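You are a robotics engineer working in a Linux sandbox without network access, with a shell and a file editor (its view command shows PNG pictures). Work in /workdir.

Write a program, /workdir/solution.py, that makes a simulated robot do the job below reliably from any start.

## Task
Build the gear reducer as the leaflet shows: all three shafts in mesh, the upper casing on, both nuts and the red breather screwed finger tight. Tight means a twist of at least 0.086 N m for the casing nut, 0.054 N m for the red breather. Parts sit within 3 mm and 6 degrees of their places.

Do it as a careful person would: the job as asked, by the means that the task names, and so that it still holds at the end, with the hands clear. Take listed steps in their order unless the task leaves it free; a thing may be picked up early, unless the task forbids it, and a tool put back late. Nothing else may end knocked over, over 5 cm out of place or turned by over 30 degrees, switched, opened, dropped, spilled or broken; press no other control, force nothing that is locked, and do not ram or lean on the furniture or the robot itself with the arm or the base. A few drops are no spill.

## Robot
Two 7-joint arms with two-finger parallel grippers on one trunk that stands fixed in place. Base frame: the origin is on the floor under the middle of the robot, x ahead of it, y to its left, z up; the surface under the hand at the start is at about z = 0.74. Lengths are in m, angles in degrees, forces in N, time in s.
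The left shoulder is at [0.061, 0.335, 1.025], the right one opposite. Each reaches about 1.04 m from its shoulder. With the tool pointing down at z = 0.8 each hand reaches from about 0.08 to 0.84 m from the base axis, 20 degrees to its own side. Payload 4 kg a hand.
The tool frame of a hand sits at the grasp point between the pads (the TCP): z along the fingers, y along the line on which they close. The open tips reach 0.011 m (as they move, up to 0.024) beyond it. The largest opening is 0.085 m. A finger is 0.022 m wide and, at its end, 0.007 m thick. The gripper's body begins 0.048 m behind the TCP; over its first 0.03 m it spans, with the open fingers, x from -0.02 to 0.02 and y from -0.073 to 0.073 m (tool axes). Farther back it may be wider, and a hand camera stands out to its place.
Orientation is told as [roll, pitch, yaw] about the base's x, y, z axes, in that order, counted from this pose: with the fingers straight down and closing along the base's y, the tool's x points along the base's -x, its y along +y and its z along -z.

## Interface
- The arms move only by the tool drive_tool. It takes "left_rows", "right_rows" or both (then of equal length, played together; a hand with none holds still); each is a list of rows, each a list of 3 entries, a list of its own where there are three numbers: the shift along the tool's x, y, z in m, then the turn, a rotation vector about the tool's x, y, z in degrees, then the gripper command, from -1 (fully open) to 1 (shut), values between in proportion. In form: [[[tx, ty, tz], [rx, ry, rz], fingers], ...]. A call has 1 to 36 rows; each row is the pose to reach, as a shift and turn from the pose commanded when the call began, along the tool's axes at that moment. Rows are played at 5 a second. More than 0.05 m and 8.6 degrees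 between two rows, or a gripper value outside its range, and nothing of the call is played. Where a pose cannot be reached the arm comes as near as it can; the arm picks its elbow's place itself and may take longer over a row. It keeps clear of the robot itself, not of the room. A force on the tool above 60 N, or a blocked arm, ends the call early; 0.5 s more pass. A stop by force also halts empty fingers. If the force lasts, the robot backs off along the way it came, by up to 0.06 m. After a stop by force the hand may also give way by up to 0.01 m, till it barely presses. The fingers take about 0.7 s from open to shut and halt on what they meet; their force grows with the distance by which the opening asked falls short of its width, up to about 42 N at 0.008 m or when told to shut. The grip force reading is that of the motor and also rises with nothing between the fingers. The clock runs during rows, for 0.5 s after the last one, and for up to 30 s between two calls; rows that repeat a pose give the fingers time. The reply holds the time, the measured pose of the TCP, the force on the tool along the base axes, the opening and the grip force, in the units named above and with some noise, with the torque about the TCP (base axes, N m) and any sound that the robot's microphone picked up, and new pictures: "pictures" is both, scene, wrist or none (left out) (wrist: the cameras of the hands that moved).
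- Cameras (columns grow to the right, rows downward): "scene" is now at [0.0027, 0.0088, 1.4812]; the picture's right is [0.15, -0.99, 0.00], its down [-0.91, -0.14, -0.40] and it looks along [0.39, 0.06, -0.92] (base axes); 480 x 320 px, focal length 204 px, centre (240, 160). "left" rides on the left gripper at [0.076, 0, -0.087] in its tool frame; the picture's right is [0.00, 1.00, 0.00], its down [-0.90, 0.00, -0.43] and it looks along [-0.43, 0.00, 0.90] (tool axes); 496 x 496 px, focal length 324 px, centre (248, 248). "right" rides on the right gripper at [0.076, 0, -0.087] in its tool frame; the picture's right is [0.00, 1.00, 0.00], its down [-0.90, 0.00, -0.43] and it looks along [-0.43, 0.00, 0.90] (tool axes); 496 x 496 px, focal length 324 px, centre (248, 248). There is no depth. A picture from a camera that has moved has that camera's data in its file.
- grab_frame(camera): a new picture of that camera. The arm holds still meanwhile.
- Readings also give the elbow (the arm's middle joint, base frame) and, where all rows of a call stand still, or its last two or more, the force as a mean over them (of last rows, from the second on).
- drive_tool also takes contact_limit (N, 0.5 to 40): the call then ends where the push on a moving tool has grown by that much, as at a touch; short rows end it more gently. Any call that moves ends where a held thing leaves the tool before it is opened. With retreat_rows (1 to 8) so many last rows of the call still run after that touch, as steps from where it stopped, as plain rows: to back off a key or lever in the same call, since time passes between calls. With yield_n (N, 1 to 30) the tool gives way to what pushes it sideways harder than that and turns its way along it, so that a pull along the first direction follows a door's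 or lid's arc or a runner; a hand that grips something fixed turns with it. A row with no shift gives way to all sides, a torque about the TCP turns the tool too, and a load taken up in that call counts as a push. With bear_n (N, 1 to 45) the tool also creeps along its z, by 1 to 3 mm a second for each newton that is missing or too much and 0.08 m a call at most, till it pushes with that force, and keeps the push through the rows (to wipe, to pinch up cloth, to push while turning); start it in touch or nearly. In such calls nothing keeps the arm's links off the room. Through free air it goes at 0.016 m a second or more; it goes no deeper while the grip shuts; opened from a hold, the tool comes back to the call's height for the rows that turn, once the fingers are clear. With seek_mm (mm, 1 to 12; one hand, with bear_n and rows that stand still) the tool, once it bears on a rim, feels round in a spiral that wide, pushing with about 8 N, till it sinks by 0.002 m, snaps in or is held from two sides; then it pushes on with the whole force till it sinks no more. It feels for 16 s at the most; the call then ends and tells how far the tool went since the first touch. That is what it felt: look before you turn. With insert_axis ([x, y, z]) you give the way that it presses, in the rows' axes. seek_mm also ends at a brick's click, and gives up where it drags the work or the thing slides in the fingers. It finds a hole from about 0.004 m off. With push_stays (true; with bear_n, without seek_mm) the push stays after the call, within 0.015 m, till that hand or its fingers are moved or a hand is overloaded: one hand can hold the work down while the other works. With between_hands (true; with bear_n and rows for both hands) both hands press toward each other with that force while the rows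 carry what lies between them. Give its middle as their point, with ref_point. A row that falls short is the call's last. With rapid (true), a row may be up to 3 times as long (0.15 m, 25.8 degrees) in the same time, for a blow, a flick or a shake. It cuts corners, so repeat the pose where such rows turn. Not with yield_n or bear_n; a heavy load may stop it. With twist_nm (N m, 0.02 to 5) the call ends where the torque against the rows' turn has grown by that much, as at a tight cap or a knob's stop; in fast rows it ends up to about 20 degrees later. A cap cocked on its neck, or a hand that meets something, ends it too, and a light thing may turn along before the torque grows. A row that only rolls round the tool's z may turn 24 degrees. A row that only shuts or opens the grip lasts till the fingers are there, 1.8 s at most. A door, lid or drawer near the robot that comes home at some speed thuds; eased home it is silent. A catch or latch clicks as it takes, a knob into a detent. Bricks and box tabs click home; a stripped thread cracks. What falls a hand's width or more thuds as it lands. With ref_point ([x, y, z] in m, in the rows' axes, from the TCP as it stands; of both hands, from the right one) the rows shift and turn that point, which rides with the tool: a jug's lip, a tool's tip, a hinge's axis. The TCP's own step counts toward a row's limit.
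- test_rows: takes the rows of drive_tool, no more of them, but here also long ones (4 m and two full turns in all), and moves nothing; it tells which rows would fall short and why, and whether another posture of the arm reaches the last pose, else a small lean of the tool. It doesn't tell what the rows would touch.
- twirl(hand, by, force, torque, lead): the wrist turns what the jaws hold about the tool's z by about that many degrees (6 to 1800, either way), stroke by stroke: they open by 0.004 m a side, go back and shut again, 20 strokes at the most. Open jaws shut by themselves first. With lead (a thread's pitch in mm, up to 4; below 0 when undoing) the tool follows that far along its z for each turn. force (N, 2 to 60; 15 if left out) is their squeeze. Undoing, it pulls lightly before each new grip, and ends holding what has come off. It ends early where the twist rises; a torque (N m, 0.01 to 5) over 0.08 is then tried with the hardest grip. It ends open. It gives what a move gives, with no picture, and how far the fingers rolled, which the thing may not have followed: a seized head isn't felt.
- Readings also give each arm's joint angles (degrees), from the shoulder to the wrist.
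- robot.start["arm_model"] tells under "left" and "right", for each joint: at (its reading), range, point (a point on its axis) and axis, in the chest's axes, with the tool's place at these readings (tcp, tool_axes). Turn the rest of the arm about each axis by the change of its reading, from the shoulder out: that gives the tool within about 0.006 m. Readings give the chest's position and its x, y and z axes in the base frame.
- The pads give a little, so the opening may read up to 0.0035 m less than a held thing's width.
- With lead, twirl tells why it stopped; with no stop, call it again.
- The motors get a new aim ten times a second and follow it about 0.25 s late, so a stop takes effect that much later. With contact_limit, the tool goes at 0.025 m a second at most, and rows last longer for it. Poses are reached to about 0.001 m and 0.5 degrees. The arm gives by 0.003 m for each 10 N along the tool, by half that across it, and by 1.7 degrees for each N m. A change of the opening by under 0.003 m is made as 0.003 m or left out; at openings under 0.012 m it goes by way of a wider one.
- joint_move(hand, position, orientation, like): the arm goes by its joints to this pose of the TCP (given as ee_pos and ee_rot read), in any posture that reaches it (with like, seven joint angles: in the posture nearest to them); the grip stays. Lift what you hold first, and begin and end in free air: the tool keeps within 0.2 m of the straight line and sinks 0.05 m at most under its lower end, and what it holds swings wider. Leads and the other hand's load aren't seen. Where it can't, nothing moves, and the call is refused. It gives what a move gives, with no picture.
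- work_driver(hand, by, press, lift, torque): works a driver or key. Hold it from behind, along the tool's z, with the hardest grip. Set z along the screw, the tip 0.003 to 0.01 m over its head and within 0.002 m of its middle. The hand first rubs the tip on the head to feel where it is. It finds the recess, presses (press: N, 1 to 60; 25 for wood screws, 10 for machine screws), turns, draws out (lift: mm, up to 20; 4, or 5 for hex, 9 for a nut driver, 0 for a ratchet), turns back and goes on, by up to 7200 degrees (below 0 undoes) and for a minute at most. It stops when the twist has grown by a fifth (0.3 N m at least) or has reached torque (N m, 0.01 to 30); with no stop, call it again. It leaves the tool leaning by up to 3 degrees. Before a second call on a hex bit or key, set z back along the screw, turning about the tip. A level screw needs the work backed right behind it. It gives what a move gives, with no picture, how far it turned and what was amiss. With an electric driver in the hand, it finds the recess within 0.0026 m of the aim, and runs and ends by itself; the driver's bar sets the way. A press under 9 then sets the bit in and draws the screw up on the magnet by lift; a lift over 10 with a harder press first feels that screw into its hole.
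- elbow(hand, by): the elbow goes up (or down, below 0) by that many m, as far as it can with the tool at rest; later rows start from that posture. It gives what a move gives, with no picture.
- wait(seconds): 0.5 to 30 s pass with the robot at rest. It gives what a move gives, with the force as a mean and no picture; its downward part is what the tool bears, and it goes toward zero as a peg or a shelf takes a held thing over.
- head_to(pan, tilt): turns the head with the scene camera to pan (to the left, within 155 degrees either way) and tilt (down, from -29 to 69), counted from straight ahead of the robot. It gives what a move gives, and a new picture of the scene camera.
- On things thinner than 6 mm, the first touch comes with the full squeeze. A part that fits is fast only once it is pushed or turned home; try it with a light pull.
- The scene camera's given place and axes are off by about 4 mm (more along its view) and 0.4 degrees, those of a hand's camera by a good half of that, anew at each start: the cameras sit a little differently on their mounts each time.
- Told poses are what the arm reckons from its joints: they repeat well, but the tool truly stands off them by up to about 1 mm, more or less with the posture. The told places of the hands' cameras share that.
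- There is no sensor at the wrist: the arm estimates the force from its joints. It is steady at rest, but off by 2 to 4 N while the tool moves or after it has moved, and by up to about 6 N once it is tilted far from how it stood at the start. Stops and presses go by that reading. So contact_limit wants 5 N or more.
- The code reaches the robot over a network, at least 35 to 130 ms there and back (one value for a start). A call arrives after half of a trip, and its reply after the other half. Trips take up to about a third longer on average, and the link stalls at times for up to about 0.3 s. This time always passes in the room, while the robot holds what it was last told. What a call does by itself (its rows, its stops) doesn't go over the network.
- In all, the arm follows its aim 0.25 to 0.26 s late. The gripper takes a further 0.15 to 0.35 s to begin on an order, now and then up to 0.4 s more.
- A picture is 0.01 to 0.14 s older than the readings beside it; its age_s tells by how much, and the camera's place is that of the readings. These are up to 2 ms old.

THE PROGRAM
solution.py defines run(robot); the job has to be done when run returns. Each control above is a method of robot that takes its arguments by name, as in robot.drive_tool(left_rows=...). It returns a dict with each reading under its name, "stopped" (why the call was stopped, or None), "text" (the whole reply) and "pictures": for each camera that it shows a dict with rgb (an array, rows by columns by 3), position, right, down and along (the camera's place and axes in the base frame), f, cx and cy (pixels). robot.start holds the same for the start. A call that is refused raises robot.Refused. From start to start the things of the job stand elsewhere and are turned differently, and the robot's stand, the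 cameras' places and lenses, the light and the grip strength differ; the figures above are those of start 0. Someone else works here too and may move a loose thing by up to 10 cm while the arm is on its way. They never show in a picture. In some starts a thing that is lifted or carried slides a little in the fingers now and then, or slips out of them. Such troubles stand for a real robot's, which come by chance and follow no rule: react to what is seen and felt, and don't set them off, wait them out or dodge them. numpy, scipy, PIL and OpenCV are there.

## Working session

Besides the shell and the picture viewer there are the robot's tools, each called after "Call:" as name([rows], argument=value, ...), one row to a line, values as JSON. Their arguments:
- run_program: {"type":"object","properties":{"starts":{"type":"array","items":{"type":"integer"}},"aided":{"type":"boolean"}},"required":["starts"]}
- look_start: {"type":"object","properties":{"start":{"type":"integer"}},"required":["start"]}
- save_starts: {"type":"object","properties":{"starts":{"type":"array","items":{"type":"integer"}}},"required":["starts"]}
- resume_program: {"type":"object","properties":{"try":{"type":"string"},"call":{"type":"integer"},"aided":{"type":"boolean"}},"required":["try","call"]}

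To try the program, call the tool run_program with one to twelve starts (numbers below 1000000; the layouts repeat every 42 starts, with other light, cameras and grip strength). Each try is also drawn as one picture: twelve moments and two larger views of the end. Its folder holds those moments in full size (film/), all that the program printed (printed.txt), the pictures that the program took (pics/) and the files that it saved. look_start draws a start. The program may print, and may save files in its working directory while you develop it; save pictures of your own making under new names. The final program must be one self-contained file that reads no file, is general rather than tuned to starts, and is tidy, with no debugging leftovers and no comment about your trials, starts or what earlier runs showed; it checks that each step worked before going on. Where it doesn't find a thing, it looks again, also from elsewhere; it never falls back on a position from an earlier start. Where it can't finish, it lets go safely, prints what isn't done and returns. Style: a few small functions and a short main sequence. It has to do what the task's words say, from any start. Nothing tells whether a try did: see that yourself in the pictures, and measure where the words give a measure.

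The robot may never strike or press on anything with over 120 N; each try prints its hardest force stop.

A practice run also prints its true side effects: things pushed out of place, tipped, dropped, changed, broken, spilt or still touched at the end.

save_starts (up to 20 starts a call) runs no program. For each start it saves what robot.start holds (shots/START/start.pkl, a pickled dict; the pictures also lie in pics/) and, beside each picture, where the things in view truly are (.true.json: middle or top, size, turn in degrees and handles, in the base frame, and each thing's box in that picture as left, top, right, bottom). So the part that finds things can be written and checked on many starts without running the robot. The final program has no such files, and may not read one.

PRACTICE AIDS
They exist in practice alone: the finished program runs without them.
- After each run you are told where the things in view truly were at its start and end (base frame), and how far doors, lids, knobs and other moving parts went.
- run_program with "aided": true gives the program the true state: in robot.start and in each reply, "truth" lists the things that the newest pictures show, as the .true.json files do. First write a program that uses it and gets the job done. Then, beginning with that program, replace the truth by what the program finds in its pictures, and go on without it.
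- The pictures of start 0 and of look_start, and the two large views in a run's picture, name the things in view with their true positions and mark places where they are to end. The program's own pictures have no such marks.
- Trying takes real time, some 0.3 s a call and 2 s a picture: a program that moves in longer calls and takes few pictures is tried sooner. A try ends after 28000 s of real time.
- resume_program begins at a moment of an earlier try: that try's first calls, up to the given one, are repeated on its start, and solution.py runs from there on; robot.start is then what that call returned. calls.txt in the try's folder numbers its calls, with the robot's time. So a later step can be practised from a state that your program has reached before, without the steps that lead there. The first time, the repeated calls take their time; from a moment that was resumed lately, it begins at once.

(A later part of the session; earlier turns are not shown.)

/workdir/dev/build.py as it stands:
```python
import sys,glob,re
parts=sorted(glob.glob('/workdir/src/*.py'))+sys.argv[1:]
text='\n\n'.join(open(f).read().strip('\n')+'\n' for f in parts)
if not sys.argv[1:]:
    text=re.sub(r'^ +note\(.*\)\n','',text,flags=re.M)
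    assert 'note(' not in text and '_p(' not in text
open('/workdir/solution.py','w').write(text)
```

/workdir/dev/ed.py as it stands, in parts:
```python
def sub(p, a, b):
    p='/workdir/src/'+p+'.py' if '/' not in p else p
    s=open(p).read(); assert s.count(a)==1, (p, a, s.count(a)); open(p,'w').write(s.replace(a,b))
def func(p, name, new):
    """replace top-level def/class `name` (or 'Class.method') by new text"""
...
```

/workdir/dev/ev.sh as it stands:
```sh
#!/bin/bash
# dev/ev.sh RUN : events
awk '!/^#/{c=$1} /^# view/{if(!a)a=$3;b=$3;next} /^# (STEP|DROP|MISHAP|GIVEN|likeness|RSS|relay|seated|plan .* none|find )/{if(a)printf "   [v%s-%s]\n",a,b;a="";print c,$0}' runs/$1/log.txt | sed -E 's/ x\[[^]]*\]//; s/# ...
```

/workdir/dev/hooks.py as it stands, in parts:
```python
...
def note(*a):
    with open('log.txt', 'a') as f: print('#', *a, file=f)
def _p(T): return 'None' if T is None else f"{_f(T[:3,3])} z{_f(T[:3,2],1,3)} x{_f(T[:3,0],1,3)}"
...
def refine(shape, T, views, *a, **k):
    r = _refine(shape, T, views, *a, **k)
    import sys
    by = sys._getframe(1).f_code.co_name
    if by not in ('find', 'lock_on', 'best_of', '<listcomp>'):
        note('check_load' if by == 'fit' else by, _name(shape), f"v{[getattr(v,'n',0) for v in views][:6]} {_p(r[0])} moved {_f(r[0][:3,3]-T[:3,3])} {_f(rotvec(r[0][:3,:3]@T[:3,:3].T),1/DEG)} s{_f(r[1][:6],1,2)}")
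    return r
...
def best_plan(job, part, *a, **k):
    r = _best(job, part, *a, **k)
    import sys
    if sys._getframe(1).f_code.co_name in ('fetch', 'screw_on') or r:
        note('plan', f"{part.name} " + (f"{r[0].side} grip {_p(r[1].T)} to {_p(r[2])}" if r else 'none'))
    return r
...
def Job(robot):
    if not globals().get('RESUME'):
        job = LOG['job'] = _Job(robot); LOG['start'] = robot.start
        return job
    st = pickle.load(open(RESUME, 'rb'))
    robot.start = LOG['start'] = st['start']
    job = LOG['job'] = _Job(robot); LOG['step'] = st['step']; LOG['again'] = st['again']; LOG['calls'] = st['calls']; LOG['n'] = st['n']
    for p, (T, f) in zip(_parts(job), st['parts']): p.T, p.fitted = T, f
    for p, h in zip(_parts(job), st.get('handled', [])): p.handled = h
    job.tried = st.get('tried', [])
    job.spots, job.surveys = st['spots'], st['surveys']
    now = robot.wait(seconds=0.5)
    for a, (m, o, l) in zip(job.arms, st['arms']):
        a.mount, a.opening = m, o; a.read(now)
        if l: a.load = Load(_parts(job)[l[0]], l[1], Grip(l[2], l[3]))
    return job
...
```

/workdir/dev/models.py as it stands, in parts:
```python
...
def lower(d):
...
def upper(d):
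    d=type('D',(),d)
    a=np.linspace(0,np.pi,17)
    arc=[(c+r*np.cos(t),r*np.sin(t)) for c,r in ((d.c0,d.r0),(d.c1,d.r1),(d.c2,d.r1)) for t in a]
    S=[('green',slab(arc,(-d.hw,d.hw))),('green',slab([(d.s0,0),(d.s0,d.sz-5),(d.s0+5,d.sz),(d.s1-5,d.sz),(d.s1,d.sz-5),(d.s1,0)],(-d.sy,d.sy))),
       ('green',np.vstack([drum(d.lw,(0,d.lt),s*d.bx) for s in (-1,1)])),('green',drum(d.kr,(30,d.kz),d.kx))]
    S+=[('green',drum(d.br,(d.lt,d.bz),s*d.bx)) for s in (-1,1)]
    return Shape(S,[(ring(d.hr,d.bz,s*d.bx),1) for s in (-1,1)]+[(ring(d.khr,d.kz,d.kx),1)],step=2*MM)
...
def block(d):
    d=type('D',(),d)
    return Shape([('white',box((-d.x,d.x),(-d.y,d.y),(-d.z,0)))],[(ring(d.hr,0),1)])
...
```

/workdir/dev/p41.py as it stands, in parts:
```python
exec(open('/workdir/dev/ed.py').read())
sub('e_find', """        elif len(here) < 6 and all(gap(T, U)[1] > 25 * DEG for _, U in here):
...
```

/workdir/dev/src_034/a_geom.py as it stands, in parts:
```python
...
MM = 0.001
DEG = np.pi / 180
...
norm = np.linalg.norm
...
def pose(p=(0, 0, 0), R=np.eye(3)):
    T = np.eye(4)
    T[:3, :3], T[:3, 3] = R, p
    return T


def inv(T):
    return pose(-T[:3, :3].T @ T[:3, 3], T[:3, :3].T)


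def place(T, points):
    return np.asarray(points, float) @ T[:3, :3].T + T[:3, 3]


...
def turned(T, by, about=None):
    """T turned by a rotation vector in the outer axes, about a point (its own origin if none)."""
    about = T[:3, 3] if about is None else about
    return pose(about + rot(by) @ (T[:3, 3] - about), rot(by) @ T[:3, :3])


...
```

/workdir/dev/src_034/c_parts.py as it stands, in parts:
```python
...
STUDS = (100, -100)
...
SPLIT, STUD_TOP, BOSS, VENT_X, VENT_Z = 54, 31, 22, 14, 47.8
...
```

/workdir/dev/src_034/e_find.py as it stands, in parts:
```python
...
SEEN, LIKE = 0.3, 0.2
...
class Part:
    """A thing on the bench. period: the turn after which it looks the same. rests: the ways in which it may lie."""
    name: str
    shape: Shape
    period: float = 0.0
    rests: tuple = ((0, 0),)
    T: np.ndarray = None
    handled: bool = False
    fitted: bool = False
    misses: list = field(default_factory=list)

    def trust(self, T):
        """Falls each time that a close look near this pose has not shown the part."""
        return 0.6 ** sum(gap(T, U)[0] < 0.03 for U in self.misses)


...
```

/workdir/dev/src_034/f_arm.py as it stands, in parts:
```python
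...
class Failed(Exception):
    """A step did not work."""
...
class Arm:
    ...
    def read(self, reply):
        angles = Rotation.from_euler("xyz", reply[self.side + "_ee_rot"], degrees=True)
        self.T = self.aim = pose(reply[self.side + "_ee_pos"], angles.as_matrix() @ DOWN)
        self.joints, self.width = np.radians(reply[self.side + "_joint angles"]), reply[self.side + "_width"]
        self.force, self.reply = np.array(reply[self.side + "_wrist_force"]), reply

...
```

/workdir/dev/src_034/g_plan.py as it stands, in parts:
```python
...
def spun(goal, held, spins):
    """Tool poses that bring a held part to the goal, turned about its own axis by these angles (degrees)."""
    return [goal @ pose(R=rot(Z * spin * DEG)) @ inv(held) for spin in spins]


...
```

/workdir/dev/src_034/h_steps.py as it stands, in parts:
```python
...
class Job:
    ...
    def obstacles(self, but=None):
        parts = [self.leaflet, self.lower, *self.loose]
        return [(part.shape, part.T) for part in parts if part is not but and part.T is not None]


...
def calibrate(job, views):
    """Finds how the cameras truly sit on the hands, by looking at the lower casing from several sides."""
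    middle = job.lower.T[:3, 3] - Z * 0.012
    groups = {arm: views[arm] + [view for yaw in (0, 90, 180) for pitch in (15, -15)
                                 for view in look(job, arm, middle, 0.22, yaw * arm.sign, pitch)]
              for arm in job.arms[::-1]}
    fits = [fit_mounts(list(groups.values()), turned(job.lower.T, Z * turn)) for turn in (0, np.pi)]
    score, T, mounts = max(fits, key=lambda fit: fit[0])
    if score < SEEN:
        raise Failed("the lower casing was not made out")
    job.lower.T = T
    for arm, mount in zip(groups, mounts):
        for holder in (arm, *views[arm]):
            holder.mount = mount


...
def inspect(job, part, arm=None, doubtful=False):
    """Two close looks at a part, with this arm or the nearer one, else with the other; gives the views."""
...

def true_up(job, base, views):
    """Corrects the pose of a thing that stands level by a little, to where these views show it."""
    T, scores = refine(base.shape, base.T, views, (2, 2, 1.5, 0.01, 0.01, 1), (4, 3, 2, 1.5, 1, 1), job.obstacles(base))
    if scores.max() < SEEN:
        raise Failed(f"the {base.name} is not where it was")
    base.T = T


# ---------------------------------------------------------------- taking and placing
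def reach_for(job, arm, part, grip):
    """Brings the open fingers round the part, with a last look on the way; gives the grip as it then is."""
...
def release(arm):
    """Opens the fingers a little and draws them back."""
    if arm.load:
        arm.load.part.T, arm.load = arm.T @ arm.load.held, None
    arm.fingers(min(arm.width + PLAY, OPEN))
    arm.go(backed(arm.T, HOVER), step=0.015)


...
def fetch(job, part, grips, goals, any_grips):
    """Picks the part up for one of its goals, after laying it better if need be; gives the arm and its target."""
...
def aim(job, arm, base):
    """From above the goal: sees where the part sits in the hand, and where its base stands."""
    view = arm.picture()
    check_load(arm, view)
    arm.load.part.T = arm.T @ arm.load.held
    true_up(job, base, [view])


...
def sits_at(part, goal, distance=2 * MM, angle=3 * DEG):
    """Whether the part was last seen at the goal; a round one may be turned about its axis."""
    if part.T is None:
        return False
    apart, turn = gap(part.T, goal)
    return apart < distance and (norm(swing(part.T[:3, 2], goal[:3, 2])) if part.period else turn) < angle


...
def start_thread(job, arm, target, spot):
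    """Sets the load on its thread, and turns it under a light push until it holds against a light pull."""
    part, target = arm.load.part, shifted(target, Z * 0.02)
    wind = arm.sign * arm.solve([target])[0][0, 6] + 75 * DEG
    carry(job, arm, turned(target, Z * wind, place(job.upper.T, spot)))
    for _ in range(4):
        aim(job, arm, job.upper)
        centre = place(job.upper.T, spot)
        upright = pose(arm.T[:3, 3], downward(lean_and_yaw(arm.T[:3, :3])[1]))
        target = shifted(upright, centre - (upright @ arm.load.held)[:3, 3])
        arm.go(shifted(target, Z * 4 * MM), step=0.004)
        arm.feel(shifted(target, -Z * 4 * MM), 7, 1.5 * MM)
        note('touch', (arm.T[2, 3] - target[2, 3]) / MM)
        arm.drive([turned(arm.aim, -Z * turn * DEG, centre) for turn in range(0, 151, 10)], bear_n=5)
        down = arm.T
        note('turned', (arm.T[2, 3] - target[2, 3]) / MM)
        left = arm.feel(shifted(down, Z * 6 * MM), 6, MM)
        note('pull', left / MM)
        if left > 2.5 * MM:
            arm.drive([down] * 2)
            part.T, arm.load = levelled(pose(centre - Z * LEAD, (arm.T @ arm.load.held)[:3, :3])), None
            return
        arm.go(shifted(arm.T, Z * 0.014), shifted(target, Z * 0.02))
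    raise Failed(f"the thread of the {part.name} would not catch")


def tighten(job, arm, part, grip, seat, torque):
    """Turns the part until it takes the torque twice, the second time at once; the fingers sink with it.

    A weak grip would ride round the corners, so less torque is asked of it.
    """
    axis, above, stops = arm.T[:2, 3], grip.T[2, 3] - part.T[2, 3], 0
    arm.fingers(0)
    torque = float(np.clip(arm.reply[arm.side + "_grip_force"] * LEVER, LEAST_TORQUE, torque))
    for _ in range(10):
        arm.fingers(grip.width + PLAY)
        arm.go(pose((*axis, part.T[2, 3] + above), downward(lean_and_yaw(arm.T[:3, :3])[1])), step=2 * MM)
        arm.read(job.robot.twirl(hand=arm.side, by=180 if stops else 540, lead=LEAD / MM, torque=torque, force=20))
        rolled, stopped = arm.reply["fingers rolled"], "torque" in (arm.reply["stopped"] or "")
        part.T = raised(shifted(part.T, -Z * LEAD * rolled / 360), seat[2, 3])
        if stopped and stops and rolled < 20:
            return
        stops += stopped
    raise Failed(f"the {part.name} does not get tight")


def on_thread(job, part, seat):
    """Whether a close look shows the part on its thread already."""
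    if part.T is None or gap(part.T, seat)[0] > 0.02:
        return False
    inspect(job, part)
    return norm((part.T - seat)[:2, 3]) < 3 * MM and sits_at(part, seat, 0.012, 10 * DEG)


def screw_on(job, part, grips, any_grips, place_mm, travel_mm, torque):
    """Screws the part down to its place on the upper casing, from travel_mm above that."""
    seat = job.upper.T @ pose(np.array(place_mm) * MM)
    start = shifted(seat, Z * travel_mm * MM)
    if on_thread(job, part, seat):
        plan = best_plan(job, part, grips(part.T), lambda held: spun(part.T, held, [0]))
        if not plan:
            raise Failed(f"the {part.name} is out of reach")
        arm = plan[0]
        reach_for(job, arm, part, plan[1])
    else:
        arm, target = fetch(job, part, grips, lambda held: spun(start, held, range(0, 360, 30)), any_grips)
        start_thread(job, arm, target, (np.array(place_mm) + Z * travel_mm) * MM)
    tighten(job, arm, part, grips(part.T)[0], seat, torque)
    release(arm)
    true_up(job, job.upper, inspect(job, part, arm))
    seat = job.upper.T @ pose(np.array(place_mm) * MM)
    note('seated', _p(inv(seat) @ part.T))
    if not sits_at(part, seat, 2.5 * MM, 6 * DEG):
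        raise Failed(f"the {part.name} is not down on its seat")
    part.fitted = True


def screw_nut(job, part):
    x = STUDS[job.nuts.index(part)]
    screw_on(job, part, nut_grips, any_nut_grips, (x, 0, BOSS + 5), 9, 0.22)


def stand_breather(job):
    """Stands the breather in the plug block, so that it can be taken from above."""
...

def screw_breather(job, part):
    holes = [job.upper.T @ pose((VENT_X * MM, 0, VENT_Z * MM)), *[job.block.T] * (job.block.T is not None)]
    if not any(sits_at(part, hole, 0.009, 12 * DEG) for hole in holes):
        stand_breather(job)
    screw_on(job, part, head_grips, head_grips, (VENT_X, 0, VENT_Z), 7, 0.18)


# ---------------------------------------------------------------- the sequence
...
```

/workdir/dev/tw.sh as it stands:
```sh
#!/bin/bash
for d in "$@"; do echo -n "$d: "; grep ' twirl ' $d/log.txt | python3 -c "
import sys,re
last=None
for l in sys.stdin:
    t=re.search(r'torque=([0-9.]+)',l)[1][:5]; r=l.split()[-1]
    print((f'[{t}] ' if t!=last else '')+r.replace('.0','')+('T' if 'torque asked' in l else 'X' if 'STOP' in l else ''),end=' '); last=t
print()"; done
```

```bash
cd /workdir && python3 - <<'E'
exec(open('/workdir/dev/ed.py').read())
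sub('e_find','''    """A thing on the bench. period: the turn after which it looks the same. rests: the ways in which it may lie."""
''','''    """A thing on the bench.

    period: the turn after which it looks the same. rests: the ways in which it may lie. T: its pose as last seen.
    anchor: the pose of a thing that is fixed in place, as measured from many sides.
    """
''')
sub('e_find','''    T: np.ndarray = None
''','''    T: np.ndarray = None
    anchor: np.ndarray = None
''')
sub('h_steps','''    job.lower.T = T
''','''    job.lower.T = job.lower.anchor = T
''')
func('h_steps','true_up','''def true_up(job, base, views):
    """Corrects the pose of a thing that stands level by a little, to where these views show it."""
    start = base.T if base.anchor is None else base.anchor
    T, scores = refine(base.shape, start, views, (2, 2, 1.5, 0.01, 0.01, 1), (4, 3, 2, 1.5, 1, 1), job.obstacles(base))
    if scores.max() < SEEN:
        raise Failed(f"the {base.name} is not where it was")
    base.T = T
''')
sub('h_steps','''turned(target, Z * wind, place(job.upper.T, spot)))
    for _ in range(4):
        aim(job, arm, job.upper)
        centre = place(job.upper.T, spot)
''','''turned(target, Z * wind, place(job.lower.T, spot)))
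    for _ in range(4):
        aim(job, arm, job.lower)
        centre = place(job.lower.T, spot)
''')
func('h_steps','on_thread','''def seat_as_seen(job, part, spot, arm=None):
    """Looks closely at the part and at the casing; gives the pose of that spot of the casing."""
    true_up(job, job.lower, inspect(job, part, arm))
    return job.lower.T @ pose(spot)


def on_thread(job, part, spot):
    """Whether a close look shows the part on its thread already."""
    if part.T is None or norm(part.T[:3, 3] - place(job.lower.T, spot)) > 0.02:
        return False
    seat = seat_as_seen(job, part, spot)
    return norm((part.T - seat)[:2, 3]) < 3.5 * MM and sits_at(part, seat, 0.012, 10 * DEG)
''')
func('h_steps','screw_on','''def screw_on(job, part, grips, any_grips, spot, travel, torque):
    """Screws the part down to its spot on the casing, from that far above it."""
    if on_thread(job, part, spot):
        plan = best_plan(job, part, grips(part.T), lambda held: spun(part.T, held, [0]))
        if not plan:
            raise Failed(f"the {part.name} is out of reach")
        arm = plan[0]
        reach_for(job, arm, part, plan[1])
    else:
        start = job.lower.T @ pose(spot + Z * travel)
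        arm, target = fetch(job, part, grips, lambda held: spun(start, held, range(0, 360, 30)), any_grips)
        start_thread(job, arm, target, spot + Z * travel)
    tighten(job, arm, part, grips(part.T)[0], place(job.lower.T, spot)[2], torque)
    release(arm)
    seat = seat_as_seen(job, part, spot, arm)
    note('seated', _p(inv(seat) @ part.T))
    if not sits_at(part, seat, 2.5 * MM, 6 * DEG):
        raise Failed(f"the {part.name} is not down on its seat")
    part.fitted = True
''')
sub('h_steps','def tighten(job, arm, part, grip, seat, torque):','def tighten(job, arm, part, grip, seat_height, torque):')
sub('h_steps','rolled / 360), seat[2, 3])','rolled / 360), seat_height)')
func('h_steps','screw_nut','''def screw_nut(job, part):
    spot = np.array([STUDS[job.nuts.index(part)], 0, BOSS + 5]) * MM
    screw_on(job, part, nut_grips, any_nut_grips, spot, 9 * MM, 0.22)
''')
func('h_steps','screw_breather','''def screw_breather(job, part):
    spot = np.array([VENT_X, 0, VENT_Z]) * MM
    holes = [job.lower.T @ pose(spot), *[job.block.T] * (job.block.T is not None)]
    if not any(sits_at(part, hole, 0.009, 12 * DEG) for hole in holes):
        stand_breather(job)
    screw_on(job, part, head_grips, head_grips, spot, 7 * MM, 0.18)
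''')
E
sed -n '/^def seat_as_seen/,/^# ---.*sequence/p' src/h_steps.py; grep -n "anchor" dev/hooks.py; sed -i 's/^    job.spots, job.surveys = st/    job.lower.anchor = job.lower.T\n&/' dev/hooks.py; python3 dev/build.py dev/hooks.py
```

```text
def seat_as_seen(job, part, spot, arm=None):
    """Looks closely at the part and at the casing; gives the pose of that spot of the casing."""
    true_up(job, job.lower, inspect(job, part, arm))
    return job.lower.T @ pose(spot)


def on_thread(job, part, spot):
    """Whether a close look shows the part on its thread already."""
    if part.T is None or norm(part.T[:3, 3] - place(job.lower.T, spot)) > 0.02:
        return False
    seat = seat_as_seen(job, part, spot)
    return norm((part.T - seat)[:2, 3]) < 3.5 * MM and sits_at(part, seat, 0.012, 10 * DEG)


def screw_on(job, part, grips, any_grips, spot, travel, torque):
    """Screws the part down to its spot on the casing, from that far above it."""
    if on_thread(job, part, spot):
        plan = best_plan(job, part, grips(part.T), lambda held: spun(part.T, held, [0]))
        if not plan:
            raise Failed(f"the {part.name} is out of reach")
        arm = plan[0]
        reach_for(job, arm, part, plan[1])
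    else:
        start = job.lower.T @ pose(spot + Z * travel)
        arm, target = fetch(job, part, grips, lambda held: spun(start, held, range(0, 360, 30)), any_grips)
        start_thread(job, arm, target, spot + Z * travel)
    tighten(job, arm, part, grips(part.T)[0], place(job.lower.T, spot)[2], torque)
    release(arm)
    seat = seat_as_seen(job, part, spot, arm)
    note('seated', _p(inv(seat) @ part.T))
    if not sits_at(part, seat, 2.5 * MM, 6 * DEG):
        raise Failed(f"the {part.name} is not down on its seat")
    part.fitted = True


def screw_nut(job, part):
    spot = np.array([STUDS[job.nuts.index(part)], 0, BOSS + 5]) * MM
    screw_on(job, part, nut_grips, any_nut_grips, spot, 9 * MM, 0.22)


def stand_breather(job):
    """Stands the breather in the plug block, so that it can be taken from above."""
    def goals(held):
        return spun(job.block.T, held, range(0, 360, 15))

    def target_of(held, attempt):
        along_sight = unit(arm.T[:3, 2] * (1, 1, 0)) * (0, 0, 2.2, -2.2)[attempt] * MM
        return levelled(pose(job.block.T[:3, 3] + along_sight, (arm.T @ held)[:3, :3])) @ inv(held)

    part = job.breather
    inspect(job, job.block)
    arm, target = fetch(job, part, cap_grips, goals, any_breather_grips)
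    lower_onto(job, arm, job.block, target, target_of, 0.011, 5.5 * MM)
    release(arm)
    part.T = levelled(pose(job.block.T[:3, 3], part.T[:3, :3]))


def screw_breather(job, part):
    spot = np.array([VENT_X, 0, VENT_Z]) * MM
    holes = [job.lower.T @ pose(spot), *[job.block.T] * (job.block.T is not None)]
    if not any(sits_at(part, hole, 0.009, 12 * DEG) for hole in holes):
        stand_breather(job)
    screw_on(job, part, head_grips, head_grips, spot, 7 * MM, 0.18)


# ---------------------------------------------------------------- the sequence
```

Call:
run_program(starts=[105,111,112,113,126,127], aided=true)

```text
start 105: the program ran to its end; ended at 1240 s after 464 calls; force stops 0; side effects: none; picture: runs/036_start105/film.png
truly, at the start (base frame, m): output shaft middle [0.673, 0.114, 0.762], turned 54.0 degrees; countershaft middle [0.609, 0.001, 0.772], turned 88.0 degrees; pinion shaft middle [0.521, 0.237, 0.782], turned -85.0 degrees; upper casing middle [0.676, -0.412, 0.764], turned 111.0 degrees; casing nut middle [0.469, 0.077, 0.745], turned 90.0 degrees; casing nut middle [0.702, -0.241, 0.745], turned 98.0 degrees; red breather middle [0.473, -0.483, 0.75], turned 2.0 degrees; shaft rest middle [0.542, 0.161, 0.758], turned -85.0 degrees; plug block middle [0.495, -0.43, 0.746], turned -90.0 degrees
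truly, at the end (base frame, m): output shaft middle [0.546, -0.145, 0.794], turned -90.0 degrees; pinion shaft middle [0.517, -0.055, 0.794], turned -90.0 degrees; upper casing middle [0.531, -0.108, 0.818], turned -90.0 degrees; casing nut middle [0.53, -0.008, 0.821], turned 105.0 degrees; plug block middle [0.495, -0.43, 0.746], turned -90.0 degrees
the casing nut is not where it was
The gear reducer is built.

start 111: the program ran to its end; ended at 1151 s after 390 calls; force stops 0; side effects: none; picture: runs/036_start111/film.png
truly, at the start (base frame, m): output shaft middle [0.606, 0.114, 0.762], turned 31.0 degrees; countershaft middle [0.662, -0.095, 0.772], turned 180.0 degrees; pinion shaft middle [0.404, 0.284, 0.782], turned -102.0 degrees; upper casing middle [0.64, -0.3, 0.764], turned -95.0 degrees; casing nut middle [0.375, -0.339, 0.745], turned 95.0 degrees; casing nut middle [0.607, -0.022, 0.745], turned 141.0 degrees; red breather middle [0.551, -0.257, 0.75], turned 145.0 degrees; plug block middle [0.445, -0.38, 0.746], turned -90.0 degrees; shaft rest middle [0.401, 0.205, 0.758], turned -102.0 degrees
truly, at the end (base frame, m): output shaft middle [0.496, -0.095, 0.794], turned -90.0 degrees; countershaft middle [0.48, -0.05, 0.794], turned -90.0 degrees; pinion shaft middle [0.466, -0.005, 0.794], turned -90.0 degrees; upper casing middle [0.481, -0.058, 0.818], turned -90.0 degrees; casing nut middle [0.48, -0.158, 0.821], turned -56.0 degrees; red breather middle [0.481, -0.072, 0.848], turned -143.0 degrees; plug block middle [0.445, -0.38, 0.746], turned -90.0 degrees
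The gear reducer is built.

start 112: the program ran to its end; ended at 2759 s after 1359 calls; force stops 0; side effects: none; picture: runs/036_start112/film.png
truly, at the start (base frame, m): output shaft middle [0.544, 0.061, 0.768], turned 155.0 degrees; countershaft middle [0.364, 0.088, 0.772], turned -73.0 degrees; pinion shaft middle [0.457, 0.332, 0.782], turned -61.0 degrees; upper casing middle [0.605, -0.318, 0.764], turned 140.0 degrees; casing nut middle [0.575, -0.115, 0.745], turned 49.0 degrees; casing nut middle [0.43, -0.308, 0.745], turned 103.0 degrees; red breather middle [0.597, -0.035, 0.75], turned 56.0 degrees; shaft rest middle [0.507, 0.27, 0.758], turned -61.0 degrees; plug block middle [0.445, -0.38, 0.746], turned -90.0 degrees; leaflet middle [0.775, 0.038, 0.873], turned -91.0 degrees
truly, at the end (base frame, m): upper casing middle [0.48, -0.058, 0.818], turned -90.0 degrees; plug block middle [0.438, -0.38, 0.746], turned -93.0 degrees; shaft rest middle [0.507, 0.27, 0.758], turned -61.0 degrees
the left arm: stopped in row 22 (left hand): the held thing left the tool
the right arm: stopped in row 9 (right hand): the held thing left the tool
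the right arm: it fell short
the right arm: it fell short
the right arm: stopped in row 21 (right hand): the held thing left the tool
the right arm: stopped in row 6 (right hand): the held thing left the tool
the right arm: stopped in row 8 (right hand): the held thing left the tool
the right arm: stopped in row 15 (right hand): the held thing left the tool
the red breather has shifted in the fingers
the right arm: stopped in row 14 (right hand): the held thing left the tool
The gear reducer is built.

start 113: the program ran to its end; ended at 1569 s after 664 calls; force stops 0; side effects: none; picture: runs/036_start113/film.png
truly, at the start (base frame, m): output shaft middle [0.667, 0.137, 0.762], turned -16.0 degrees; countershaft middle [0.438, 0.292, 0.772], turned -79.0 degrees; pinion shaft middle [0.599, 0.386, 0.782], turned -93.0 degrees; upper casing middle [0.676, -0.126, 0.764], turned 92.0 degrees; casing nut middle [0.338, -0.217, 0.745], turned 48.0 degrees; casing nut middle [0.458, -0.183, 0.745], turned 22.0 degrees; red breather middle [0.416, -0.031, 0.75], turned -87.0 degrees; plug block middle [0.495, -0.28, 0.746], turned -90.0 degrees; shaft rest middle [0.609, 0.307, 0.758], turned -93.0 degrees
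truly, at the end (base frame, m): upper casing middle [0.53, 0.042, 0.818], turned -90.0 degrees; red breather middle [0.53, 0.028, 0.848], turned -118.0 degrees; plug block middle [0.495, -0.28, 0.746], turned -90.0 degrees
the left arm: stopped in row 24 (left hand): the held thing left the tool
the left arm: it fell short
the left arm: stopped in row 15 (left hand): the held thing left the tool
The gear reducer is built.

start 126: the program ran to its end; ended at 1176 s after 402 calls; force stops 0; side effects: none; picture: runs/036_start126/film.png
truly, at the start (base frame, m): output shaft middle [0.351, -0.072, 0.762], turned 177.0 degrees; countershaft middle [0.598, 0.087, 0.772], turned -88.0 degrees; pinion shaft middle [0.477, 0.337, 0.782], turned -74.0 degrees; upper casing middle [0.476, -0.258, 0.764], turned -11.0 degrees; casing nut middle [0.507, -0.432, 0.745], turned 153.0 degrees; red breather middle [0.562, -0.348, 0.75], turned -137.0 degrees; plug block middle [0.445, -0.38, 0.746], turned -90.0 degrees; leaflet middle [0.796, 0.038, 0.873], turned -101.0 degrees; shaft rest middle [0.512, 0.265, 0.758], turned -74.0 degrees
truly, at the end (base frame, m): output shaft middle [0.495, -0.095, 0.794], turned -90.0 degrees; countershaft middle [0.48, -0.05, 0.794], turned -90.0 degrees; pinion shaft middle [0.467, -0.005, 0.794], turned -90.0 degrees; upper casing middle [0.48, -0.058, 0.818], turned -90.0 degrees; red breather middle [0.48, -0.072, 0.848], turned -130.0 degrees; plug block middle [0.445, -0.38, 0.746], turned -90.0 degrees
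The gear reducer is built.

start 127: the program ran to its end; ended at 1202 s after 421 calls; force stops 0; side effects: none; picture: runs/036_start127/film.png
truly, at the start (base frame, m): output shaft middle [0.737, 0.12, 0.762], turned -88.0 degrees; countershaft middle [0.746, -0.076, 0.772], turned 89.0 degrees; pinion shaft middle [0.554, 0.232, 0.782], turned -93.0 degrees; upper casing middle [0.681, -0.349, 0.764], turned -109.0 degrees; casing nut middle [0.698, -0.16, 0.745], turned 109.0 degrees; casing nut middle [0.49, -0.089, 0.745], turned -19.0 degrees; red breather middle [0.445, -0.233, 0.75], turned 71.0 degrees; shaft rest middle [0.563, 0.153, 0.758], turned -93.0 degrees; plug block middle [0.545, -0.43, 0.746], turned -90.0 degrees
truly, at the end (base frame, m): output shaft middle [0.596, -0.145, 0.794], turned -90.0 degrees; countershaft middle [0.58, -0.1, 0.794], turned -90.0 degrees; pinion shaft middle [0.566, -0.055, 0.794], turned -90.0 degrees; upper casing middle [0.581, -0.108, 0.818], turned -90.0 degrees; casing nut middle [0.58, -0.008, 0.821], turned -170.0 degrees; casing nut middle [0.58, -0.208, 0.821], turned 118.0 degrees; plug block middle [0.544, -0.43, 0.746], turned -90.0 degrees
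The gear reducer is built.
```

```bash
cd /workdir; dev/ev.sh 036_start112 170; dev/ev.sh 036_start113 170; dev/tw.sh runs/036*
```

```text
95 STEP 2 output shaft
   [v31-37]
125 seated [-0.1, -0.3, 0.2] z[0.001, 0.007, 1.0]
125 STEP 3 countershaft
   [v38-41]
142 MISHAP the left arm: stopped in row 22 (left hand): the held thing left the tool
142 STEP 4 countershaft
   [v42-59]
202 likeness countershaft [0.41, 0.0]
202 find countershaft [602.4, 80.2, 773.3] z[0.989, 0.145, -0.007] [26.3s]
   [v60-66]
234 seated [0.1, -0.1, -0.0] z[0.002, 0.003, 1.0]
234 seated [-0.3, -0.9, -0.4] z[0.002, -0.002, 1.0]
234 STEP 5 pinion shaft
   [v67-73]
265 seated [0.4, 0.2, -0.0] z[0.004, 0.006, 1.0]
265 seated [-0.6, -1.4, -0.7] z[-0.001, -0.002, 1.0]
265 seated [-0.0, -0.1, 0.8] z[-0.005, -0.02, 1.0]
265 STEP 6 upper casing
   [v74-77]
284 MISHAP the right arm: stopped in row 9 (right hand): the held thing left the tool
284 STEP 7 upper casing
   [v78-95]
344 likeness upper casing [0.71, 0.0]
344 find upper casing [610.9, -317.2, 740.8] z[-0.005, -0.004, 1.0] [8.4s]
   [v96-102]
373 seated [0.6, -0.1, -0.2] z[0.001, 0.004, 1.0]
373 STEP 8 casing nut
   [v103-109]
422 seated [0.4, 0.0, -0.8] z[0.0, -0.0, 1.0]
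422 STEP 9 casing nut
   [v110-116]
470 seated [0.8, 0.1, -0.5] z[-0.0, -0.0, 1.0]
470 STEP 10 red breather
   [v117-120]
482 plan red breather none
   [v121-122]
497 relay red breather [7.2s]
   [v123-125]
513 MISHAP the right arm: it fell short
513 STEP 11 red breather
   [v126-148]
595 MISHAP the right arm: it fell short
595 STEP 12 red breather
   [v149-177]
706 MISHAP the right arm: stopped in row 21 (right hand): the held thing left the tool
706 STEP 13 red breather
   [v178-195]
773 likeness red breather [0.58, 0.0]
773 find red breather [635.9, -231.8, 758.6] z[-0.029, -0.03, -0.999] [18.0s]
   [v196-199]
785 plan red breather none
   [v200-201]
797 relay FAILED the right arm: stopped in row 6 (right hand): the held thing left the tool
797 MISHAP the right arm: stopped in row 6 (right hand): the held thing left the tool
797 STEP 14 red breather
   [v202-219]
857 likeness red breather [0.51, 0.0]
857 find red breather [598.9, -238.5, 750.2] z[0.997, -0.058, 0.052] [16.4s]
   [v220-223]
869 plan red breather none
   [v224-225]
885 relay red breather [7.5s]
   [v226-229]
904 MISHAP the right arm: stopped in row 8 (right hand): the held thing left the tool
904 STEP 15 red breather
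   [v230-247]
966 likeness red breather [0.5, 0.0]
966 find red breather [471.1, -279.9, 749.9] z[0.815, 0.574, 0.077] [18.7s]
   [v248-258]
1015 MISHAP the right arm: stopped in row 15 (right hand): the held thing left the tool
1015 STEP 16 red breather
   [v259-276]
1077 likeness red breather [0.4, 0.0]
1077 find red breather [558.8, -278.1, 747.5] z[0.204, -0.659, 0.724] [19.3s]
   [v277-282]
1098 MISHAP the red breather has shifted in the fingers
1098 STEP 17 red breather
   [v283-313]
1219 MISHAP the right arm: stopped in row 14 (right hand): the held thing left the tool
1219 STEP 18 red breather
   [v314-331]
1280 likeness red breather [0.51, 0.0]
1280 find red breather [589.6, -297.2, 750.7] z[-0.46, 0.886, 0.057] [18.4s]
   [v332-345]
1356 seated [0.5, 0.1, 0.3] z[0.0, 0.0, 1.0]
1359 RSS 474
95 STEP 2 output shaft
   [v31-37]
123 seated [-0.0, -0.4, -0.4] z[0.002, 0.007, 1.0]
123 STEP 3 countershaft
   [v38-44]
153 seated [-0.1, 0.1, -0.6] z[-0.001, 0.006, 1.0]
153 seated [-0.5, 0.0, 0.5] z[0.003, -0.002, 1.0]
153 STEP 4 pinion shaft
   [v45-48]
170 MISHAP the left arm: stopped in row 24 (left hand): the held thing left the tool
170 STEP 5 pinion shaft
   [v49-66]
230 likeness pinion shaft [0.44, 0.0]
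230 find pinion shaft [679.6, 125.1, 757.4] z[0.983, -0.125, 0.136] [18.0s]
   [v67-73]
259 seated [0.3, -0.1, -0.7] z[0.002, 0.008, 1.0]
259 seated [0.3, 0.2, 0.2] z[-0.002, -0.001, 1.0]
259 seated [0.3, -0.2, 0.0] z[0.004, -0.024, 1.0]
259 STEP 6 upper casing
   [v74-80]
291 seated [0.7, 0.1, -0.5] z[0.007, -0.004, 1.0]
291 STEP 7 casing nut
   [v81-87]
341 seated [0.1, 0.2, -0.1] z[-0.0, -0.0, 1.0]
341 STEP 8 casing nut
   [v88-94]
390 seated [0.2, 0.1, -0.2] z[-0.0, -0.0, 1.0]
390 STEP 9 red breather
   [v95-100]
426 MISHAP the left arm: it fell short
426 STEP 10 red breather
   [v101-124]
525 MISHAP the left arm: stopped in row 15 (left hand): the held thing left the tool
525 STEP 11 red breather
   [v125-142]
585 likeness red breather [0.47, 0.0]
585 find red breather [514.0, -177.0, 750.7] z[-0.998, 0.06, 0.013] [18.1s]
   [v143-156]
661 seated [0.8, 0.1, -1.2] z[-0.0, -0.0, 1.0]
664 RSS 433
runs/036_start105: [0.22] 540 540 540 179T 2T 540 540 540 175T 1T [0.18] 540 540 195T 2T 
runs/036_start111: [0.22] 540 540 540 189T 2T 540 540 540 184T 2T [0.18] 540 540 221T 0T 
runs/036_start112: [0.147] 540 540 540 163T 2T [0.146] 540 540 540 159T 2T [0.144] 540 540 205T 1T 
runs/036_start113: [0.22] 540 540 540 190T 2T 540 540 540 165T 2T [0.18] 540 540 210T 0T 
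runs/036_start126: [0.162] 540 540 540 179T 2T [0.166] 360X 540 540 346T 2T 540 540 195T 0T 
runs/036_start127: [0.150] 540 540 540 169T 2T [0.147] 540 540 540 175T 1T [0.148] 540 540 201T 1T 
```

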